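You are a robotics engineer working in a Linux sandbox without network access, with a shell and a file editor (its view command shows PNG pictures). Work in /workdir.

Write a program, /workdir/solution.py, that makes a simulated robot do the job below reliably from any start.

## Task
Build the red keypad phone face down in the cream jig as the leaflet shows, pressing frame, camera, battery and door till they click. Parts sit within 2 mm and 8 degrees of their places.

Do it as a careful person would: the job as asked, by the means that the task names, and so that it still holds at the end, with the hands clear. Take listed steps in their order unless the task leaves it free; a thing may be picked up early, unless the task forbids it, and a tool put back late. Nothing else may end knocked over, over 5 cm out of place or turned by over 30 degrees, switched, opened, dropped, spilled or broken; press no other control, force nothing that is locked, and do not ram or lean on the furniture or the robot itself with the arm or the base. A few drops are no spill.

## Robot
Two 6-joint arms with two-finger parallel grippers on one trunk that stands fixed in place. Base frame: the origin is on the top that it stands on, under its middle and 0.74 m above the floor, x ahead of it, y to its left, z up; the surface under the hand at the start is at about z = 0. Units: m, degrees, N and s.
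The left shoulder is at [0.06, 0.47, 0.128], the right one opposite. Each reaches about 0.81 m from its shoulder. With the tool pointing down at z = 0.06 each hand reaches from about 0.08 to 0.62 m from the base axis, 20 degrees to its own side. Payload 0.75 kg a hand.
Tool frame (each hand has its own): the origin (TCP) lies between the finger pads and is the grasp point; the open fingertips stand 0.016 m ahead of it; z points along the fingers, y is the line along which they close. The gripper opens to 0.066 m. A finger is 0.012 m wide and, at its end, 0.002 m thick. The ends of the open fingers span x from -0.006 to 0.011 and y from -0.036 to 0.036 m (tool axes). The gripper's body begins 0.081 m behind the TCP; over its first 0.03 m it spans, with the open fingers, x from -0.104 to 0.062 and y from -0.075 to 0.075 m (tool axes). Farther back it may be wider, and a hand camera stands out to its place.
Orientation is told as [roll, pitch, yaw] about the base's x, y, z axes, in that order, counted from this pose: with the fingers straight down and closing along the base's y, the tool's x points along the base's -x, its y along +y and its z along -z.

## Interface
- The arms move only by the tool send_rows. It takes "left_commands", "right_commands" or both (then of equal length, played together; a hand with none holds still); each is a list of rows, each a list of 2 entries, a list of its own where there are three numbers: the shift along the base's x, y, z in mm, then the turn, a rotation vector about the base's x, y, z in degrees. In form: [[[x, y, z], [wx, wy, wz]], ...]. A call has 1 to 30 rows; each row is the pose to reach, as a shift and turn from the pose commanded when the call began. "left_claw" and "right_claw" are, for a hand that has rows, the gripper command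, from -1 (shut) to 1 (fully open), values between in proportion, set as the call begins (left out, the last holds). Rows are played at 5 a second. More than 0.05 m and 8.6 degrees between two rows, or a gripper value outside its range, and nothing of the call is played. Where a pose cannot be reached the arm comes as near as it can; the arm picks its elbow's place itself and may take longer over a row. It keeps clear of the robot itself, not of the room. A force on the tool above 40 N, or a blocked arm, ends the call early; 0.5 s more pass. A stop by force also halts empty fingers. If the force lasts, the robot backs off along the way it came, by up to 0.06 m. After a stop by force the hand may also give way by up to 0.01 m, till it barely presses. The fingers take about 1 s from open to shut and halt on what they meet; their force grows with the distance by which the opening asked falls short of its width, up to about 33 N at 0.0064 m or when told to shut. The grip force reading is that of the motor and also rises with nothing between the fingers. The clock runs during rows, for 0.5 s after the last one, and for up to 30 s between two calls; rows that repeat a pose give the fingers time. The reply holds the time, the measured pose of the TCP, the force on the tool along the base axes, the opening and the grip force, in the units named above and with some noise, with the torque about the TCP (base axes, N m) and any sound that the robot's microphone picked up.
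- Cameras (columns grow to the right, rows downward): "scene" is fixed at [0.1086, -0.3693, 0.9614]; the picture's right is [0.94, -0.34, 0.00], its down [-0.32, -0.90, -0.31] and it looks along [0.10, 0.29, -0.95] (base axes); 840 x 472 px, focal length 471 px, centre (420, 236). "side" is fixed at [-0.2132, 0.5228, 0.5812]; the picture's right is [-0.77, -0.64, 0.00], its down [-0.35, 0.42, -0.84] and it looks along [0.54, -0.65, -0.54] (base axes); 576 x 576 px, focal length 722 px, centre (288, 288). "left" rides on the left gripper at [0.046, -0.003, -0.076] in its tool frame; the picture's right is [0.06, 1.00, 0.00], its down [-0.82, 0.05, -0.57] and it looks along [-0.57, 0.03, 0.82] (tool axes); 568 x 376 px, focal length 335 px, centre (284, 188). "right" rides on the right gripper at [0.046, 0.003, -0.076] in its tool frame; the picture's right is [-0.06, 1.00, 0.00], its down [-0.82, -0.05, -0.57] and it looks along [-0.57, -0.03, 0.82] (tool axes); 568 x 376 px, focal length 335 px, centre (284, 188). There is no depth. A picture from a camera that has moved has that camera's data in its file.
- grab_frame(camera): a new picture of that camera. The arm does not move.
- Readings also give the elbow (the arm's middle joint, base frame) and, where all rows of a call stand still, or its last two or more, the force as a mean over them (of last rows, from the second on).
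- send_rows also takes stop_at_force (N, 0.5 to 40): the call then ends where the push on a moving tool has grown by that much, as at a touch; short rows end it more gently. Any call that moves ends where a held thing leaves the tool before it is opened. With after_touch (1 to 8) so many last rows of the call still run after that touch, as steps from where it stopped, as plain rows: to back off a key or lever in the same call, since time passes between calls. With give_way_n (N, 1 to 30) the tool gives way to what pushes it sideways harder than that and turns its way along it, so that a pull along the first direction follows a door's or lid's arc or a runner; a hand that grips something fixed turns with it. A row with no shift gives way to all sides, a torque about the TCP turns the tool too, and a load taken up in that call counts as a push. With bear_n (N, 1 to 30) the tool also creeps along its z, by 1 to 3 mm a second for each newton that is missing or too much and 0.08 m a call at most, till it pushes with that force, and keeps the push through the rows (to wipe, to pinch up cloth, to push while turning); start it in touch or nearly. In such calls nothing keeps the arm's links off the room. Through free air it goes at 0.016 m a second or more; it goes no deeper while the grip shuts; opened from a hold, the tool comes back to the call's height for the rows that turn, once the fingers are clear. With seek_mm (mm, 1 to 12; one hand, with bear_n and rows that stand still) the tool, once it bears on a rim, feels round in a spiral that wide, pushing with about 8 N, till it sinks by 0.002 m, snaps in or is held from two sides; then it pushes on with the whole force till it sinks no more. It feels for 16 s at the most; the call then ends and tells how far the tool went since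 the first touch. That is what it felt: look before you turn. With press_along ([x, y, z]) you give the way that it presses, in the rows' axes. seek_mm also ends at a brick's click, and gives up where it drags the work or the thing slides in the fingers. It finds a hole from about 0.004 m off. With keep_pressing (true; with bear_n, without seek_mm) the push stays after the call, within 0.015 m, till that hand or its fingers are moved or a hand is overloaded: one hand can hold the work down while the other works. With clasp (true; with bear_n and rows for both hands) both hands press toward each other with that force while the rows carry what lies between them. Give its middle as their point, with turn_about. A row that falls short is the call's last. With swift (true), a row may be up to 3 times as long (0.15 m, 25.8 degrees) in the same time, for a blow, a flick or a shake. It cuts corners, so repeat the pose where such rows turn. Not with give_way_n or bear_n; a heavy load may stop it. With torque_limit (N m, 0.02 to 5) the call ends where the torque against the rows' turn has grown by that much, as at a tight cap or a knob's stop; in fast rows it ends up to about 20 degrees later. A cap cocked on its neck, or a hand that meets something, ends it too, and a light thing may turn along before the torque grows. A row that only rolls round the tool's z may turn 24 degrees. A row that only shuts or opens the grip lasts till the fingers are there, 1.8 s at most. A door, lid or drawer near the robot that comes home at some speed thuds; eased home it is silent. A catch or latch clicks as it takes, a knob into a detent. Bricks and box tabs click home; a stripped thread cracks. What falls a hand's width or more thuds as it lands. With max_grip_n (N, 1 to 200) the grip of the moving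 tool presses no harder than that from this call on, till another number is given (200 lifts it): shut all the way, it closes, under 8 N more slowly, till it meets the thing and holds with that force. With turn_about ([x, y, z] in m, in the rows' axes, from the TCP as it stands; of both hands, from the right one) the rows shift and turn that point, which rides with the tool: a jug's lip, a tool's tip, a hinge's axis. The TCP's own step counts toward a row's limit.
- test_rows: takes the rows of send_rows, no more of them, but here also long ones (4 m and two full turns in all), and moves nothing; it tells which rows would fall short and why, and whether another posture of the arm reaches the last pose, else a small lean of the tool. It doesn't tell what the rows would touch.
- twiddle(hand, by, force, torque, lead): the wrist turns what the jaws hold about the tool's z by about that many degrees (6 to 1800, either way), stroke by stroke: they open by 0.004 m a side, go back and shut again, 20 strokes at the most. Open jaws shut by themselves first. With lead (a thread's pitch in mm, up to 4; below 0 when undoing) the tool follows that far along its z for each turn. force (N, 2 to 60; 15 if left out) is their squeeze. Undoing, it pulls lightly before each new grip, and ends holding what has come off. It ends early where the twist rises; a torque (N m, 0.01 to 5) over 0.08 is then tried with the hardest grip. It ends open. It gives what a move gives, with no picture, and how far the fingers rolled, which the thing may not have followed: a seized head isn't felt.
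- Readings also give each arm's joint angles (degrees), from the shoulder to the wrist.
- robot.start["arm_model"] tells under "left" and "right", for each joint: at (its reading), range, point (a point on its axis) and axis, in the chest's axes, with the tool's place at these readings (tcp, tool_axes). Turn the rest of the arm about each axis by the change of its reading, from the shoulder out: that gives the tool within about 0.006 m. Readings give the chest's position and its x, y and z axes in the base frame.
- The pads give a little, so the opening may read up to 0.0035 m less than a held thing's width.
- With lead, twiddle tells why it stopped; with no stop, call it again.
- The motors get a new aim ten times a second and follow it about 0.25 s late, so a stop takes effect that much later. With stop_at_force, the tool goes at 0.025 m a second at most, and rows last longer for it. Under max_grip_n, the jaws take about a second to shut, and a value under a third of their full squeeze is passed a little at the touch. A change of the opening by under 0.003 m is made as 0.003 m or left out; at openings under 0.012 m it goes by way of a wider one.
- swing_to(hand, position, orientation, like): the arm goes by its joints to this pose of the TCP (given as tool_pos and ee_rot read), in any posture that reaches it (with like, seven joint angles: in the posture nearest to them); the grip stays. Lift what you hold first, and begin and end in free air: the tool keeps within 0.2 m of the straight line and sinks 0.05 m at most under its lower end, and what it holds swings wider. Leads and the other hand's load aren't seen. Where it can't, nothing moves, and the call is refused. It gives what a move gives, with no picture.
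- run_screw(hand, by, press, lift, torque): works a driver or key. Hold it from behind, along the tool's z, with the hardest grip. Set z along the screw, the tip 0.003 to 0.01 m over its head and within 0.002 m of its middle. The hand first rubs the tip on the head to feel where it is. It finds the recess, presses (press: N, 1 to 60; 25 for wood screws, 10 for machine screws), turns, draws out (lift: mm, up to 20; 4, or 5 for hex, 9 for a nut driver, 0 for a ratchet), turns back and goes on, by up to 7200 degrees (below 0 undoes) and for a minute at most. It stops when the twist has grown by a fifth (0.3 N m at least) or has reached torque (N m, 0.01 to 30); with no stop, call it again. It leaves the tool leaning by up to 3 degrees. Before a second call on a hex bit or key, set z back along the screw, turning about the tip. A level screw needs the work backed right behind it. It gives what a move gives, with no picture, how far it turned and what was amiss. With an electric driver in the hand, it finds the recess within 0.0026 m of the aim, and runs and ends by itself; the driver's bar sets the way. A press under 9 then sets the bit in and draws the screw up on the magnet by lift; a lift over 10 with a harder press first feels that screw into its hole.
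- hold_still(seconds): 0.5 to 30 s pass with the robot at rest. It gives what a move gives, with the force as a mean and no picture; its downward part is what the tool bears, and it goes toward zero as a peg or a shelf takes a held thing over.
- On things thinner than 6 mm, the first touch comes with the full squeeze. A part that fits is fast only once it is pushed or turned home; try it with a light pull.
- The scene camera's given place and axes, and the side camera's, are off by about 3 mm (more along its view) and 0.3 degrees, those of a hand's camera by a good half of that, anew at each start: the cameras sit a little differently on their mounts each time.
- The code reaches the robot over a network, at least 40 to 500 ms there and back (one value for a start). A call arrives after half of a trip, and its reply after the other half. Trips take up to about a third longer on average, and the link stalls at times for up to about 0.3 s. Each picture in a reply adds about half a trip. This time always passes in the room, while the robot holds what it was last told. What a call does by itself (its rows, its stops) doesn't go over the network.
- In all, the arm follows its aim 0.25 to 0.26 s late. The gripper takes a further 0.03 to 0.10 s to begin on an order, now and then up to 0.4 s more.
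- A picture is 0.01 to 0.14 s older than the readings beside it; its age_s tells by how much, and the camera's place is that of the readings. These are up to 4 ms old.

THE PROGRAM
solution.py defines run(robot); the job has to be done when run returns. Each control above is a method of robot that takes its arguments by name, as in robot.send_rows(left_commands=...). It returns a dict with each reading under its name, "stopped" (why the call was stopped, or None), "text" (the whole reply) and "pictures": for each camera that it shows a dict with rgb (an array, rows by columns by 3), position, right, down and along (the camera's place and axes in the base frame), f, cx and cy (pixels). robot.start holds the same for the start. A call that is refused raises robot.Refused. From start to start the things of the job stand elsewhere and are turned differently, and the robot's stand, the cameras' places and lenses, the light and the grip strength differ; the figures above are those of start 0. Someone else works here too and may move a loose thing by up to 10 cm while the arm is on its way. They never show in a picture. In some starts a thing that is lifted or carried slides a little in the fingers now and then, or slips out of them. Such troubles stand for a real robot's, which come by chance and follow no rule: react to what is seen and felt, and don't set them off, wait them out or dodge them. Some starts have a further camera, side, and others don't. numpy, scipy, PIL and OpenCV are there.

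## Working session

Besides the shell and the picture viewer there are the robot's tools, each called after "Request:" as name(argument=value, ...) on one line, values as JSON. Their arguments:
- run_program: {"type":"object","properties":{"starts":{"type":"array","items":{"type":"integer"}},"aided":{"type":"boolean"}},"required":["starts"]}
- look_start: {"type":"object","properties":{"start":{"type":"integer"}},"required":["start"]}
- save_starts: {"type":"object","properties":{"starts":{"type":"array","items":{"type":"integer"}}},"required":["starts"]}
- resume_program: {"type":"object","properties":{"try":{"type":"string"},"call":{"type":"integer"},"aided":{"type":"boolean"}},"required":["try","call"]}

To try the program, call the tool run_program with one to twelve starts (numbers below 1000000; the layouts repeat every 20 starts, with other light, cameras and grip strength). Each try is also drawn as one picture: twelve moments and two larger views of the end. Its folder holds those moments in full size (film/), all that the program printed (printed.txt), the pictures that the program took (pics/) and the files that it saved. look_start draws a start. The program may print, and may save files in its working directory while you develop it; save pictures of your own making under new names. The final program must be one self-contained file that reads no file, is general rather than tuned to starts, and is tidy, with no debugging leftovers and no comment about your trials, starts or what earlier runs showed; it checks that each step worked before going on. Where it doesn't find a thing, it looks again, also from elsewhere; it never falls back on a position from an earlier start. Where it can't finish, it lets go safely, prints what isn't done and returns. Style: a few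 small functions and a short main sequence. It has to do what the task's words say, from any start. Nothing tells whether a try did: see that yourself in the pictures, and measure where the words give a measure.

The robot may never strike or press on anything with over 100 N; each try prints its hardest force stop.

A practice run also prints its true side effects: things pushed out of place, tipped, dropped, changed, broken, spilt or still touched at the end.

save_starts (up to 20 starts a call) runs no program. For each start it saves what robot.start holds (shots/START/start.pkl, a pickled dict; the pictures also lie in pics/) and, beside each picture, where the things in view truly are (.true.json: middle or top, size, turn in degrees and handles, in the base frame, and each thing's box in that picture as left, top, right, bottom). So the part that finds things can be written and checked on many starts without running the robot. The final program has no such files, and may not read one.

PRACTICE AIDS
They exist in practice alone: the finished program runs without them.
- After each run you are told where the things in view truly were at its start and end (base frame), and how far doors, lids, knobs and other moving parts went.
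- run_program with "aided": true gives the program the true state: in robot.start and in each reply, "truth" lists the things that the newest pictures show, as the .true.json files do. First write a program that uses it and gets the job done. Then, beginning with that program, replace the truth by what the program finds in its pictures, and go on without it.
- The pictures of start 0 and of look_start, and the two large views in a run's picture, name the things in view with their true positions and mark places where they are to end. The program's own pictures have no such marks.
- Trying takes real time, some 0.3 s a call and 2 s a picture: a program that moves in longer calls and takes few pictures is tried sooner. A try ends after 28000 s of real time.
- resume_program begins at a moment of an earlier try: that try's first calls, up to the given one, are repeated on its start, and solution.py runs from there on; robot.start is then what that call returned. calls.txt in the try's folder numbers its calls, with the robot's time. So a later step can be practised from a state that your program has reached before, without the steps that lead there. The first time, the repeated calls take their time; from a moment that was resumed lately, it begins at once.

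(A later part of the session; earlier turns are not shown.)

Request:
run_program(starts=[224,225,226,227,228,229,230,231,232,233,234,235])

```text
start 224: the program ran to its end; ended at 909 s after 621 calls; force stops 0; side effects: none; picture: runs/063_start224/film.png
truly, at the start (base frame, m): front housing middle [0.119, 0.138, 0.02], turned -97.0 degrees; rubber keymat middle [0.201, 0.165, 0.018], turned -97.0 degrees; display module middle [0.192, 0.09, 0.018], turned -97.0 degrees; earpiece middle [0.147, -0.182, 0.018], turned -99.0 degrees; keypad circuit board middle [0.276, 0.119, 0.017], turned -97.0 degrees; loudspeaker middle [0.22, -0.195, 0.018], turned -99.0 degrees; vibration motor middle [0.211, -0.249, 0.018], turned -99.0 degrees; sim card middle [0.203, -0.298, 0.016], turned -99.0 degrees; middle frame middle [0.368, -0.074, 0.005], turned 152.0 degrees; camera module middle [0.131, -0.281, 0.019], turned -99.0 degrees; keypad battery middle [0.289, -0.257, 0.019], turned -99.0 degrees; battery door middle [0.174, -0.037, 0.004], turned -96.0 degrees; housing parts rest middle [0.198, 0.128, 0.008], turned -97.0 degrees; torch module middle [0.29, 0.265, 0.014], turned -90.0 degrees; small parts rest middle [0.22, -0.245, 0.008], turned -99.0 degrees; button cap middle [0.34, 0.265, 0.015], turned -90.0 degrees
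truly, at the end (base frame, m): front housing middle [0.26, -0.09, 0.016], turned -90.0 degrees; rubber keymat middle [0.26, -0.068, 0.015], turned -90.0 degrees; display module middle [0.259, -0.113, 0.015], turned -90.0 degrees; keypad circuit board middle [0.259, -0.091, 0.018], turned -90.0 degrees; loudspeaker middle [0.25, -0.05, 0.024], turned -90.0 degrees; vibration motor middle [0.271, -0.05, 0.023], turned -90.0 degrees; sim card middle [0.26, -0.091, 0.022], turned -90.0 degrees; middle frame middle [0.26, -0.09, 0.02], turned -90.0 degrees; camera module middle [0.26, -0.132, 0.024], turned -88.0 degrees; keypad battery middle [0.26, -0.09, 0.025], turned -90.0 degrees; battery door middle [0.26, -0.09, 0.025], turned -90.0 degrees; spring plate middle [0.24, 0.36, 0.018], turned -90.0 degrees; copper contact plate middle [0.318, 0.36, 0.021], turned -90.0 degrees; circuit parts rest middle [0.318, 0.325, 0.008], turned -90.0 degrees; charge indicator middle [0.235, 0.265, 0.014], turned -90.0 degrees; torch module middle [0.29, 0.265, 0.014], turned -90.0 degrees
The phone is built.

start 225: the program ran to its end; ended at 885 s after 567 calls; force stops 0; side effects: none; picture: runs/063_start225/film.png
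truly, at the start (base frame, m): front housing middle [0.232, 0.215, 0.02], turned -89.0 degrees; rubber keymat middle [0.31, 0.253, 0.018], turned -89.0 degrees; display module middle [0.311, 0.177, 0.018], turned -89.0 degrees; earpiece middle [0.25, -0.12, 0.018], turned -107.0 degrees; microphone middle [0.236, -0.168, 0.018], turned -107.0 degrees; keypad circuit board middle [0.39, 0.217, 0.017], turned -89.0 degrees; loudspeaker middle [0.321, -0.142, 0.018], turned -107.0 degrees; vibration motor middle [0.305, -0.195, 0.018], turned -107.0 degrees; sim card middle [0.29, -0.243, 0.016], turned -107.0 degrees; middle frame middle [0.353, 0.044, 0.005], turned -89.0 degrees; camera module middle [0.221, -0.216, 0.019], turned -107.0 degrees; keypad battery middle [0.381, -0.213, 0.019], turned -107.0 degrees; battery door middle [0.441, 0.045, 0.004], turned -107.0 degrees; small parts rest middle [0.314, -0.192, 0.008], turned -107.0 degrees; housing parts rest middle [0.312, 0.216, 0.008], turned -89.0 degrees; keypad phone leaflet middle [0.603, 0.031, 0.133], turned -87.0 degrees
truly, at the end (base frame, m): front housing middle [0.26, 0.01, 0.016], turned -90.0 degrees; rubber keymat middle [0.259, 0.032, 0.015], turned -90.0 degrees; display module middle [0.259, -0.013, 0.015], turned -90.0 degrees; earpiece middle [0.259, -0.04, 0.015], turned -90.0 degrees; microphone middle [0.26, 0.059, 0.015], turned -90.0 degrees; keypad circuit board middle [0.26, 0.01, 0.018], turned -90.0 degrees; loudspeaker middle [0.251, 0.051, 0.024], turned -91.0 degrees; vibration motor middle [0.272, 0.05, 0.023], turned -91.0 degrees; sim card middle [0.259, 0.009, 0.022], turned -90.0 degrees; middle frame middle [0.26, 0.01, 0.02], turned -90.0 degrees; camera module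 middle [0.26, -0.032, 0.024], turned -90.0 degrees; keypad battery middle [0.26, 0.01, 0.025], turned -90.0 degrees; battery door middle [0.26, 0.01, 0.025], turned -90.0 degrees; charge indicator middle [0.235, 0.365, 0.014], turned -90.0 degrees; torch module middle [0.29, 0.365, 0.014], turned -90.0 degrees; spring plate middle [0.24, 0.46, 0.018], turned -90.0 degrees
The phone is built.

start 226: the program ran to its end; ended at 1109 s after 567 calls; force stops 0; side effects: none; picture: runs/063_start226/film.png
truly, at the start (base frame, m): front housing middle [0.121, 0.141, 0.02], turned -76.0 degrees; rubber keymat middle [0.188, 0.196, 0.018], turned -76.0 degrees; display module middle [0.206, 0.122, 0.018], turned -76.0 degrees; keypad circuit board middle [0.274, 0.179, 0.017], turned -76.0 degrees; loudspeaker middle [0.238, -0.225, 0.018], turned -94.0 degrees; sim card middle [0.231, -0.33, 0.016], turned -94.0 degrees; middle frame middle [0.302, -0.076, 0.005], turned -108.0 degrees; keypad battery middle [0.312, -0.28, 0.019], turned -94.0 degrees; battery door middle [0.394, -0.005, 0.004], turned -87.0 degrees; housing parts rest middle [0.199, 0.16, 0.008], turned -76.0 degrees; keypad phone leaflet middle [0.567, -0.096, 0.133], turned -93.0 degrees; small parts rest middle [0.243, -0.275, 0.008], turned -94.0 degrees; port cover middle [0.345, 0.315, 0.02], turned -90.0 degrees; button cap middle [0.29, 0.315, 0.015], turned -90.0 degrees; torch module middle [0.24, 0.315, 0.014], turned -90.0 degrees; charge indicator middle [0.185, 0.315, 0.014], turned -90.0 degrees
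truly, at the end (base frame, m): front housing middle [0.21, -0.04, 0.016], turned -90.0 degrees; rubber keymat middle [0.21, -0.018, 0.015], turned -89.0 degrees; display module middle [0.21, -0.062, 0.015], turned -90.0 degrees; keypad circuit board middle [0.209, -0.04, 0.018], turned -90.0 degrees; loudspeaker middle [0.2, 0.0, 0.024], turned -91.0 degrees; sim card middle [0.209, -0.041, 0.022], turned -90.0 degrees; middle frame middle [0.21, -0.04, 0.02], turned -90.0 degrees; keypad battery middle [0.21, -0.04, 0.025], turned -90.0 degrees; battery door middle [0.21, -0.04, 0.025], turned -90.0 degrees; copper contact plate middle [0.268, 0.41, 0.021], turned -90.0 degrees; spring plate middle [0.19, 0.41, 0.018], turned -90.0 degrees; circuit parts rest middle [0.268, 0.375, 0.008], turned -90.0 degrees; torch module middle [0.24, 0.315, 0.014], turned -90.0 degrees; charging board middle [0.346, 0.41, 0.021], turned -90.0 degrees; button cap middle [0.29, 0.315, 0.015], turned -90.0 degrees; charge indicator middle [0.185, 0.315, 0.014], turned -90.0 degrees
Setback with the keymat: stopped in row 11 (left hand): the held thing left the tool; the commanded pose is now the measured one
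The phone is built.

start 227: the program ran to its end; ended at 932 s after 602 calls; force stops 0; side effects: none; picture: runs/063_start227/film.png
truly, at the start (base frame, m): front housing middle [0.167, 0.167, 0.02], turned -78.0 degrees; rubber keymat middle [0.236, 0.219, 0.018], turned -78.0 degrees; display module middle [0.252, 0.145, 0.018], turned -78.0 degrees; keypad circuit board middle [0.322, 0.199, 0.017], turned -78.0 degrees; loudspeaker middle [0.224, -0.166, 0.018], turned -58.0 degrees; sim card middle [0.279, -0.256, 0.016], turned -58.0 degrees; middle frame middle [0.343, 0.004, 0.005], turned -106.0 degrees; keypad battery middle [0.317, -0.168, 0.019], turned -58.0 degrees; battery door middle [0.429, 0.021, 0.004], turned -89.0 degrees; housing parts rest middle [0.246, 0.183, 0.008], turned -78.0 degrees; small parts rest middle [0.257, -0.204, 0.008], turned -58.0 degrees; button cap middle [0.34, 0.365, 0.015], turned -90.0 degrees; torch module middle [0.29, 0.365, 0.014], turned -90.0 degrees; keypad phone leaflet middle [0.587, 0.017, 0.133], turned -86.0 degrees; port cover middle [0.395, 0.365, 0.02], turned -90.0 degrees; charge indicator middle [0.235, 0.365, 0.014], turned -90.0 degrees
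truly, at the end (base frame, m): front housing middle [0.26, 0.01, 0.016], turned -90.0 degrees; rubber keymat middle [0.26, 0.032, 0.015], turned -90.0 degrees; display module middle [0.26, -0.012, 0.015], turned -90.0 degrees; keypad circuit board middle [0.26, 0.01, 0.018], turned -90.0 degrees; loudspeaker middle [0.251, 0.051, 0.024], turned -88.0 degrees; sim card middle [0.259, 0.01, 0.022], turned -90.0 degrees; middle frame middle [0.26, 0.01, 0.02], turned -90.0 degrees; keypad battery middle [0.26, 0.01, 0.025], turned -90.0 degrees; battery door middle [0.26, 0.01, 0.025], turned -90.0 degrees; charge indicator middle [0.235, 0.365, 0.014], turned -90.0 degrees; torch module middle [0.29, 0.365, 0.014], turned -90.0 degrees; spring plate middle [0.24, 0.46, 0.018], turned -90.0 degrees; button cap middle [0.34, 0.365, 0.015], turned -90.0 degrees; copper contact plate middle [0.318, 0.46, 0.021], turned -90.0 degrees; circuit parts rest middle [0.318, 0.425, 0.008], turned -90.0 degrees; port cover middle [0.395, 0.365, 0.02], turned -90.0 degrees
The phone is built.

start 228: the program ran to its end; ended at 1186 s after 605 calls; force stops 0; side effects: none; picture: runs/063_start228/film.png
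truly, at the start (base frame, m): front housing middle [0.233, 0.127, 0.02], turned -91.0 degrees; rubber keymat middle [0.312, 0.163, 0.018], turned -91.0 degrees; display module middle [0.31, 0.087, 0.018], turned -91.0 degrees; earpiece middle [0.162, -0.256, 0.018], turned -100.0 degrees; microphone middle [0.154, -0.305, 0.018], turned -100.0 degrees; keypad circuit board middle [0.391, 0.124, 0.017], turned -91.0 degrees; loudspeaker middle [0.235, -0.268, 0.018], turned -100.0 degrees; vibration motor middle [0.226, -0.322, 0.018], turned -100.0 degrees; sim card middle [0.217, -0.372, 0.016], turned -100.0 degrees; middle frame middle [0.348, -0.065, 0.005], turned 99.0 degrees; camera module middle [0.145, -0.354, 0.019], turned -100.0 degrees; keypad battery middle [0.303, -0.33, 0.019], turned -100.0 degrees; battery door middle [0.091, -0.108, 0.004], turned -65.0 degrees; housing parts rest middle [0.313, 0.126, 0.008], turned -91.0 degrees; keypad phone leaflet middle [0.559, 0.013, 0.133], turned -91.0 degrees; small parts rest middle [0.234, -0.319, 0.008], turned -100.0 degrees
truly, at the end (base frame, m): front housing middle [0.26, -0.09, 0.016], turned -90.0 degrees; rubber keymat middle [0.26, -0.069, 0.015], turned -90.0 degrees; display module middle [0.26, -0.112, 0.015], turned -91.0 degrees; earpiece middle [0.26, -0.139, 0.015], turned -90.0 degrees; microphone middle [0.26, -0.042, 0.015], turned -91.0 degrees; keypad circuit board middle [0.26, -0.09, 0.018], turned -90.0 degrees; loudspeaker middle [0.25, -0.05, 0.024], turned -90.0 degrees; vibration motor middle [0.271, -0.05, 0.023], turned -91.0 degrees; sim card middle [0.26, -0.091, 0.022], turned -90.0 degrees; middle frame middle [0.26, -0.09, 0.02], turned -90.0 degrees; camera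 module middle [0.26, -0.132, 0.024], turned -89.0 degrees; keypad battery middle [0.26, -0.09, 0.025], turned -90.0 degrees; battery door middle [0.26, -0.09, 0.025], turned -90.0 degrees; spring plate middle [0.24, 0.36, 0.018], turned -90.0 degrees; copper contact plate middle [0.318, 0.36, 0.021], turned -90.0 degrees; small parts rest middle [0.235, -0.319, 0.008], turned -100.0 degrees
The phone is built.

start 229: the program ran to its end; ended at 1001 s after 586 calls; force stops 0; side effects: none; picture: runs/063_start229/film.png
truly, at the start (base frame, m): front housing middle [0.231, 0.213, 0.02], turned -81.0 degrees; rubber keymat middle [0.302, 0.262, 0.018], turned -81.0 degrees; display module middle [0.314, 0.187, 0.018], turned -81.0 degrees; earpiece middle [0.104, -0.19, 0.018], turned -57.0 degrees; microphone middle [0.132, -0.231, 0.018], turned -57.0 degrees; keypad circuit board middle [0.387, 0.239, 0.017], turned -81.0 degrees; loudspeaker middle [0.166, -0.149, 0.018], turned -57.0 degrees; vibration motor middle [0.196, -0.195, 0.018], turned -57.0 degrees; sim card middle [0.224, -0.236, 0.016], turned -57.0 degrees; middle frame middle [0.358, 0.038, 0.005], turned -76.0 degrees; camera module middle [0.159, -0.273, 0.019], turned -57.0 degrees; keypad battery middle [0.258, -0.147, 0.019], turned -57.0 degrees; battery door middle [0.435, 0.01, 0.004], turned -90.0 degrees; small parts rest middle [0.2, -0.186, 0.008], turned -57.0 degrees; housing parts rest middle [0.31, 0.226, 0.008], turned -81.0 degrees; keypad phone leaflet middle [0.58, -0.059, 0.133], turned -92.0 degrees
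truly, at the end (base frame, m): front housing middle [0.26, 0.01, 0.016], turned -90.0 degrees; rubber keymat middle [0.26, 0.032, 0.015], turned -90.0 degrees; display module middle [0.259, -0.013, 0.015], turned -90.0 degrees; keypad circuit board middle [0.26, 0.01, 0.018], turned -90.0 degrees; loudspeaker middle [0.25, 0.051, 0.024], turned -90.0 degrees; sim card middle [0.259, 0.01, 0.022], turned -90.0 degrees; middle frame middle [0.26, 0.01, 0.02], turned -90.0 degrees; keypad battery middle [0.26, 0.01, 0.025], turned -90.0 degrees; battery door middle [0.26, 0.01, 0.025], turned -90.0 degrees; charge indicator middle [0.235, 0.365, 0.014], turned -90.0 degrees; torch module middle [0.29, 0.365, 0.014], turned -90.0 degrees; spring plate middle [0.24, 0.46, 0.018], turned -90.0 degrees; copper contact plate middle [0.318, 0.46, 0.021], turned -90.0 degrees; button cap middle [0.34, 0.365, 0.015], turned -90.0 degrees; circuit parts rest middle [0.318, 0.425, 0.008], turned -90.0 degrees; port cover middle [0.395, 0.365, 0.02], turned -90.0 degrees
Setback with the battery door: stopped in row 9 (left hand): the held thing left the tool; the commanded pose is now the measured one
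The phone is built.

start 230: the program ran to its end; ended at 936 s after 583 calls; force stops 0; side effects: none; picture: runs/063_start230/film.png
truly, at the start (base frame, m): front housing middle [0.217, 0.192, 0.02], turned -83.0 degrees; rubber keymat middle [0.29, 0.237, 0.018], turned -83.0 degrees; display module middle [0.299, 0.162, 0.018], turned -83.0 degrees; keypad circuit board middle [0.374, 0.21, 0.017], turned -83.0 degrees; loudspeaker middle [0.299, -0.126, 0.018], turned -89.0 degrees; vibration motor middle [0.3, -0.181, 0.018], turned -89.0 degrees; sim card middle [0.301, -0.231, 0.016], turned -89.0 degrees; middle frame middle [0.166, 0.038, 0.005], turned 37.0 degrees; keypad battery middle [0.378, -0.175, 0.019], turned -89.0 degrees; battery door middle [0.348, 0.021, 0.004], turned -93.0 degrees; housing parts rest middle [0.296, 0.201, 0.008], turned -83.0 degrees; small parts rest middle [0.308, -0.176, 0.008], turned -89.0 degrees; keypad phone leaflet middle [0.585, 0.008, 0.133], turned -93.0 degrees; port cover middle [0.395, 0.365, 0.02], turned -90.0 degrees; torch module middle [0.29, 0.365, 0.014], turned -90.0 degrees; charge indicator middle [0.235, 0.365, 0.014], turned -90.0 degrees
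truly, at the end (base frame, m): front housing middle [0.26, 0.01, 0.016], turned -90.0 degrees; rubber keymat middle [0.259, 0.033, 0.015], turned -90.0 degrees; display module middle [0.26, -0.011, 0.015], turned -90.0 degrees; keypad circuit board middle [0.26, 0.011, 0.018], turned -90.0 degrees; loudspeaker middle [0.25, 0.051, 0.024], turned -77.0 degrees; sim card middle [0.259, 0.011, 0.022], turned -90.0 degrees; middle frame middle [0.26, 0.01, 0.02], turned -90.0 degrees; keypad battery middle [0.26, 0.01, 0.025], turned -90.0 degrees; battery door middle [0.26, 0.01, 0.025], turned -90.0 degrees; charge indicator middle [0.235, 0.365, 0.014], turned -90.0 degrees; torch module middle [0.29, 0.365, 0.014], turned -90.0 degrees; spring plate middle [0.24, 0.46, 0.018], turned -90.0 degrees; copper contact plate middle [0.318, 0.46, 0.021], turned -90.0 degrees; button cap middle [0.34, 0.365, 0.015], turned -90.0 degrees; circuit parts rest middle [0.318, 0.425, 0.008], turned -90.0 degrees; port cover middle [0.395, 0.365, 0.02], turned -90.0 degrees
Setback with the front housing: stopped in row 9 (left hand): the held thing left the tool; the commanded pose is now the measured one
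The phone is built.

start 231: the program ran to its end; ended at 1128 s after 596 calls; force stops 0; side effects: none; picture: runs/063_start231/film.png
truly, at the start (base frame, m): front housing middle [0.27, 0.159, 0.02], turned -92.0 degrees; rubber keymat middle [0.349, 0.194, 0.018], turned -92.0 degrees; display module middle [0.347, 0.118, 0.018], turned -92.0 degrees; earpiece middle [0.277, -0.206, 0.018], turned -92.0 degrees; keypad circuit board middle [0.428, 0.154, 0.017], turned -92.0 degrees; loudspeaker middle [0.351, -0.209, 0.018], turned -92.0 degrees; vibration motor middle [0.349, -0.264, 0.018], turned -92.0 degrees; sim card middle [0.347, -0.314, 0.016], turned -92.0 degrees; middle frame middle [0.154, -0.162, 0.005], turned 123.0 degrees; keypad battery middle [0.427, -0.262, 0.019], turned -92.0 degrees; battery door middle [0.352, -0.101, 0.004], turned 136.0 degrees; housing parts rest middle [0.35, 0.157, 0.008], turned -92.0 degrees; keypad phone leaflet middle [0.587, 0.036, 0.133], turned -90.0 degrees; small parts rest middle [0.357, -0.259, 0.008], turned -92.0 degrees; port cover middle [0.395, 0.315, 0.02], turned -90.0 degrees; button cap middle [0.34, 0.315, 0.015], turned -90.0 degrees
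truly, at the end (base frame, m): front housing middle [0.26, -0.04, 0.016], turned -90.0 degrees; rubber keymat middle [0.26, -0.018, 0.015], turned -90.0 degrees; display module middle [0.26, -0.062, 0.015], turned -90.0 degrees; keypad circuit board middle [0.26, -0.04, 0.018], turned -90.0 degrees; loudspeaker middle [0.25, 0.0, 0.024], turned -91.0 degrees; sim card middle [0.259, -0.041, 0.022], turned -90.0 degrees; middle frame middle [0.26, -0.04, 0.02], turned -90.0 degrees; keypad battery middle [0.26, -0.04, 0.025], turned -90.0 degrees; battery door middle [0.26, -0.04, 0.025], turned -90.0 degrees; spring plate middle [0.24, 0.41, 0.018], turned -90.0 degrees; copper contact plate middle [0.318, 0.41, 0.021], turned -90.0 degrees; charge indicator middle [0.235, 0.315, 0.014], turned -90.0 degrees; torch module middle [0.29, 0.315, 0.014], turned -90.0 degrees; circuit parts rest middle [0.318, 0.375, 0.008], turned -90.0 degrees; button cap middle [0.34, 0.315, 0.015], turned -90.0 degrees; charging board middle [0.396, 0.41, 0.021], turned -90.0 degrees
The phone is built.

start 232: the program ran to its end; ended at 925 s after 575 calls; force stops 0; side effects: none; picture: runs/063_start232/film.png
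truly, at the start (base frame, m): front housing middle [0.179, 0.114, 0.02], turned -92.0 degrees; rubber keymat middle [0.259, 0.148, 0.018], turned -92.0 degrees; display module middle [0.256, 0.072, 0.018], turned -92.0 degrees; earpiece middle [0.201, -0.206, 0.018], turned -113.0 degrees; microphone middle [0.182, -0.252, 0.018], turned -113.0 degrees; keypad circuit board middle [0.337, 0.108, 0.017], turned -92.0 degrees; loudspeaker middle [0.27, -0.234, 0.018], turned -113.0 degrees; vibration motor middle [0.249, -0.285, 0.018], turned -113.0 degrees; sim card middle [0.23, -0.331, 0.016], turned -113.0 degrees; middle frame middle [0.306, -0.081, 0.005], turned -97.0 degrees; camera module middle [0.163, -0.298, 0.019], turned -113.0 degrees; keypad battery middle [0.323, -0.31, 0.019], turned -113.0 degrees; battery door middle [0.378, -0.086, 0.004], turned -88.0 degrees; power bank leaflet middle [0.569, 0.51, 0.133], turned -90.0 degrees; top cap middle [0.405, 0.51, 0.013], turned -90.0 degrees; charging board middle [0.346, 0.36, 0.021], turned -90.0 degrees
truly, at the end (base frame, m): front housing middle [0.21, -0.09, 0.016], turned -90.0 degrees; rubber keymat middle [0.209, -0.069, 0.015], turned -90.0 degrees; display module middle [0.209, -0.113, 0.015], turned -90.0 degrees; earpiece middle [0.209, -0.14, 0.015], turned -90.0 degrees; microphone middle [0.209, -0.041, 0.015], turned -90.0 degrees; keypad circuit board middle [0.209, -0.09, 0.018], turned -90.0 degrees; loudspeaker middle [0.2, -0.05, 0.024], turned -88.0 degrees; vibration motor middle [0.222, -0.05, 0.023], turned -89.0 degrees; sim card middle [0.209, -0.091, 0.022], turned -90.0 degrees; middle frame middle [0.21, -0.09, 0.02], turned -90.0 degrees; camera module middle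 [0.21, -0.132, 0.024], turned -89.0 degrees; keypad battery middle [0.21, -0.09, 0.025], turned -90.0 degrees; battery door middle [0.21, -0.09, 0.025], turned -90.0 degrees; copper contact plate middle [0.268, 0.36, 0.021], turned -90.0 degrees; spring plate middle [0.19, 0.36, 0.018], turned -90.0 degrees; circuit parts rest middle [0.268, 0.325, 0.008], turned -90.0 degrees
The phone is built.

start 233: the program ran to its end; ended at 892 s after 580 calls; force stops 0; side effects: none; picture: runs/063_start233/film.png
truly, at the start (base frame, m): front housing middle [0.131, 0.231, 0.02], turned -89.0 degrees; rubber keymat middle [0.208, 0.27, 0.018], turned -89.0 degrees; display module middle [0.21, 0.194, 0.018], turned -89.0 degrees; earpiece middle [0.185, -0.144, 0.018], turned -84.0 degrees; microphone middle [0.191, -0.194, 0.018], turned -84.0 degrees; keypad circuit board middle [0.289, 0.235, 0.017], turned -89.0 degrees; loudspeaker middle [0.259, -0.136, 0.018], turned -84.0 degrees; vibration motor middle [0.265, -0.191, 0.018], turned -84.0 degrees; sim card middle [0.27, -0.241, 0.016], turned -84.0 degrees; middle frame middle [0.339, -0.015, 0.005], turned -95.0 degrees; camera module middle [0.196, -0.243, 0.019], turned -84.0 degrees; keypad battery middle [0.342, -0.178, 0.019], turned -84.0 degrees; battery door middle [0.426, -0.01, 0.004], turned -88.0 degrees; small parts rest middle [0.272, -0.185, 0.008], turned -84.0 degrees; housing parts rest middle [0.211, 0.233, 0.008], turned -89.0 degrees; button cap middle [0.34, 0.365, 0.015], turned -90.0 degrees
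truly, at the end (base frame, m): front housing middle [0.26, 0.01, 0.016], turned -90.0 degrees; rubber keymat middle [0.259, 0.032, 0.015], turned -90.0 degrees; display module middle [0.259, -0.013, 0.015], turned -90.0 degrees; earpiece middle [0.259, -0.04, 0.015], turned -90.0 degrees; microphone middle [0.259, 0.059, 0.015], turned -90.0 degrees; keypad circuit board middle [0.26, 0.009, 0.018], turned -90.0 degrees; loudspeaker middle [0.25, 0.05, 0.024], turned -90.0 degrees; vibration motor middle [0.272, 0.051, 0.023], turned -91.0 degrees; sim card middle [0.259, 0.009, 0.022], turned -90.0 degrees; middle frame middle [0.26, 0.01, 0.02], turned -90.0 degrees; camera module middle [0.26, -0.032, 0.024], turned -90.0 degrees; keypad battery middle [0.26, 0.01, 0.025], turned -90.0 degrees; battery door middle [0.26, 0.01, 0.025], turned -90.0 degrees; charge indicator middle [0.235, 0.365, 0.014], turned -90.0 degrees; torch module middle [0.29, 0.365, 0.014], turned -90.0 degrees; spring plate middle [0.24, 0.46, 0.018], turned -90.0 degrees
Setback with the display: stopped in row 7 (left hand): the held thing left the tool; the commanded pose is now the measured one
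The phone is built.

start 234: the program ran to its end; ended at 4134 s after 2539 calls; force stops 0; side effects: kp frame is still touched; kp frame does not stay where it was left; picture: runs/063_start234/film.png
truly, at the start (base frame, m): front housing middle [0.244, 0.222, 0.02], turned -97.0 degrees; rubber keymat middle [0.327, 0.249, 0.018], turned -97.0 degrees; display module middle [0.317, 0.173, 0.018], turned -97.0 degrees; earpiece middle [0.268, -0.142, 0.018], turned -106.0 degrees; microphone middle [0.254, -0.19, 0.018], turned -106.0 degrees; keypad circuit board middle [0.401, 0.202, 0.017], turned -97.0 degrees; loudspeaker middle [0.339, -0.162, 0.018], turned -106.0 degrees; vibration motor middle [0.324, -0.215, 0.018], turned -106.0 degrees; sim card middle [0.31, -0.263, 0.016], turned -106.0 degrees; middle frame middle [0.127, -0.154, 0.005], turned 99.0 degrees; camera module middle [0.241, -0.238, 0.019], turned -106.0 degrees; keypad battery middle [0.4, -0.232, 0.019], turned -106.0 degrees; battery door middle [0.364, 0.023, 0.004], turned -65.0 degrees; housing parts rest middle [0.324, 0.212, 0.008], turned -97.0 degrees; small parts rest middle [0.333, -0.212, 0.008], turned -106.0 degrees; keypad phone leaflet middle [0.605, 0.081, 0.133], turned -93.0 degrees
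truly, at the end (base frame, m): front housing middle [0.34, -0.037, 0.01], turned -60.0 degrees; rubber keymat middle [0.26, 0.033, 0.014], turned -90.0 degrees; display module middle [0.259, -0.01, 0.014], turned -91.0 degrees; earpiece middle [0.259, -0.039, 0.014], turned -88.0 degrees; microphone middle [0.329, 0.012, 0.008], turned -150.0 degrees; keypad circuit board middle [0.388, 0.189, 0.017], turned -95.0 degrees; loudspeaker middle [0.339, -0.162, 0.018], turned -106.0 degrees; vibration motor middle [0.324, -0.215, 0.018], turned -106.0 degrees; sim card middle [0.31, -0.263, 0.016], turned -106.0 degrees; middle frame middle [0.251, -0.397, 0.185], turned 18.0 degrees; camera module middle [0.241, -0.238, 0.019], turned -106.0 degrees; keypad battery middle [0.4, -0.232, 0.019], turned -106.0 degrees; battery door middle [0.368, 0.063, 0.004], turned -63.0 degrees; charge indicator middle [0.235, 0.365, 0.014], turned -90.0 degrees; torch module middle [0.29, 0.365, 0.014], turned -90.0 degrees; spring plate middle [0.24, 0.46, 0.018], turned -90.0 degrees
Setback with the microphone: the fingers do not get round it
Setback with the microphone: it could only be drawn toward its seat
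Setback with the microphone: the fingers missed it
Setback with the microphone: it could only be drawn toward its seat
Setback with the microphone: the fingers do not get round it
Setback with the microphone: it could only be drawn toward its seat
Setback with the microphone: the fingers missed it
Setback with the microphone: it could only be drawn toward its seat
Setback with the microphone: the fingers missed it
Setback with the display: the fingers missed it
Setback with the display: the fingers missed it
Setback with the display: the fingers do not get round it
Setback with the display: the fingers missed it
Setback with the display: stopped in row 6 (left hand): the held thing left the tool; the commanded pose is now the measured one
Setback with the keymat: the fingers missed it
Setback with the microphone: the fingers do not get round it
Setback with the microphone: the fingers do not get round it
Setback with the microphone: the arm does not follow
Setback with the microphone: the arm does not follow
Setback with the microphone: the arm does not follow
Setback with the microphone: the fingers do not get round it
Setback with the microphone: the fingers do not get round it
Setback with the microphone: the fingers do not get round it
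Setback with the microphone: the fingers do not get round it
Setback with the microphone: the fingers do not get round it
Setback with the microphone: the arm does not follow
Setback with the microphone: the fingers do not get round it
Setback with the microphone: the arm does not follow
Setback with the microphone: the fingers do not get round it
Setback with the microphone: the fingers do not get round it
Stopped: the microphone does not go in.  Not fitted: microphone, circuit board, middle frame, camera, vibration motor, loudspeaker, SIM card, battery, battery door.

start 235: the program ran to its end; ended at 1064 s after 602 calls; force stops 0; side effects: none; picture: runs/063_start235/film.png
truly, at the start (base frame, m): front housing middle [0.192, 0.19, 0.02], turned -85.0 degrees; rubber keymat middle [0.267, 0.233, 0.018], turned -85.0 degrees; display module middle [0.273, 0.158, 0.018], turned -85.0 degrees; earpiece middle [0.254, -0.103, 0.018], turned -96.0 degrees; keypad circuit board middle [0.35, 0.203, 0.017], turned -85.0 degrees; loudspeaker middle [0.328, -0.111, 0.018], turned -96.0 degrees; vibration motor middle [0.322, -0.166, 0.018], turned -96.0 degrees; sim card middle [0.316, -0.216, 0.016], turned -96.0 degrees; middle frame middle [0.123, -0.199, 0.005], turned -81.0 degrees; camera module middle [0.243, -0.202, 0.019], turned -96.0 degrees; keypad battery middle [0.4, -0.169, 0.019], turned -96.0 degrees; battery door middle [0.377, 0.017, 0.004], turned -13.0 degrees; housing parts rest middle [0.272, 0.197, 0.008], turned -85.0 degrees; small parts rest middle [0.33, -0.162, 0.008], turned -96.0 degrees; keypad phone leaflet middle [0.603, 0.09, 0.133], turned -89.0 degrees; button cap middle [0.34, 0.365, 0.015], turned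 -90.0 degrees
truly, at the end (base frame, m): front housing middle [0.26, 0.01, 0.016], turned -90.0 degrees; rubber keymat middle [0.259, 0.033, 0.015], turned -90.0 degrees; display module middle [0.259, -0.011, 0.015], turned -90.0 degrees; earpiece middle [0.259, -0.039, 0.015], turned -90.0 degrees; keypad circuit board middle [0.259, 0.011, 0.018], turned -90.0 degrees; loudspeaker middle [0.251, 0.051, 0.024], turned -92.0 degrees; sim card middle [0.26, 0.01, 0.022], turned -90.0 degrees; middle frame middle [0.26, 0.01, 0.02], turned -90.0 degrees; camera module middle [0.26, -0.032, 0.024], turned -91.0 degrees; keypad battery middle [0.26, 0.01, 0.025], turned -90.0 degrees; battery door middle [0.26, 0.01, 0.025], turned -90.0 degrees; charge indicator middle [0.235, 0.365, 0.014], turned -90.0 degrees; torch module middle [0.29, 0.365, 0.014], turned -90.0 degrees; spring plate middle [0.24, 0.46, 0.018], turned -90.0 degrees; copper contact plate middle [0.318, 0.46, 0.021], turned -90.0 degrees; button cap middle [0.34, 0.365, 0.015], turned -90.0 degrees
The phone is built.
```

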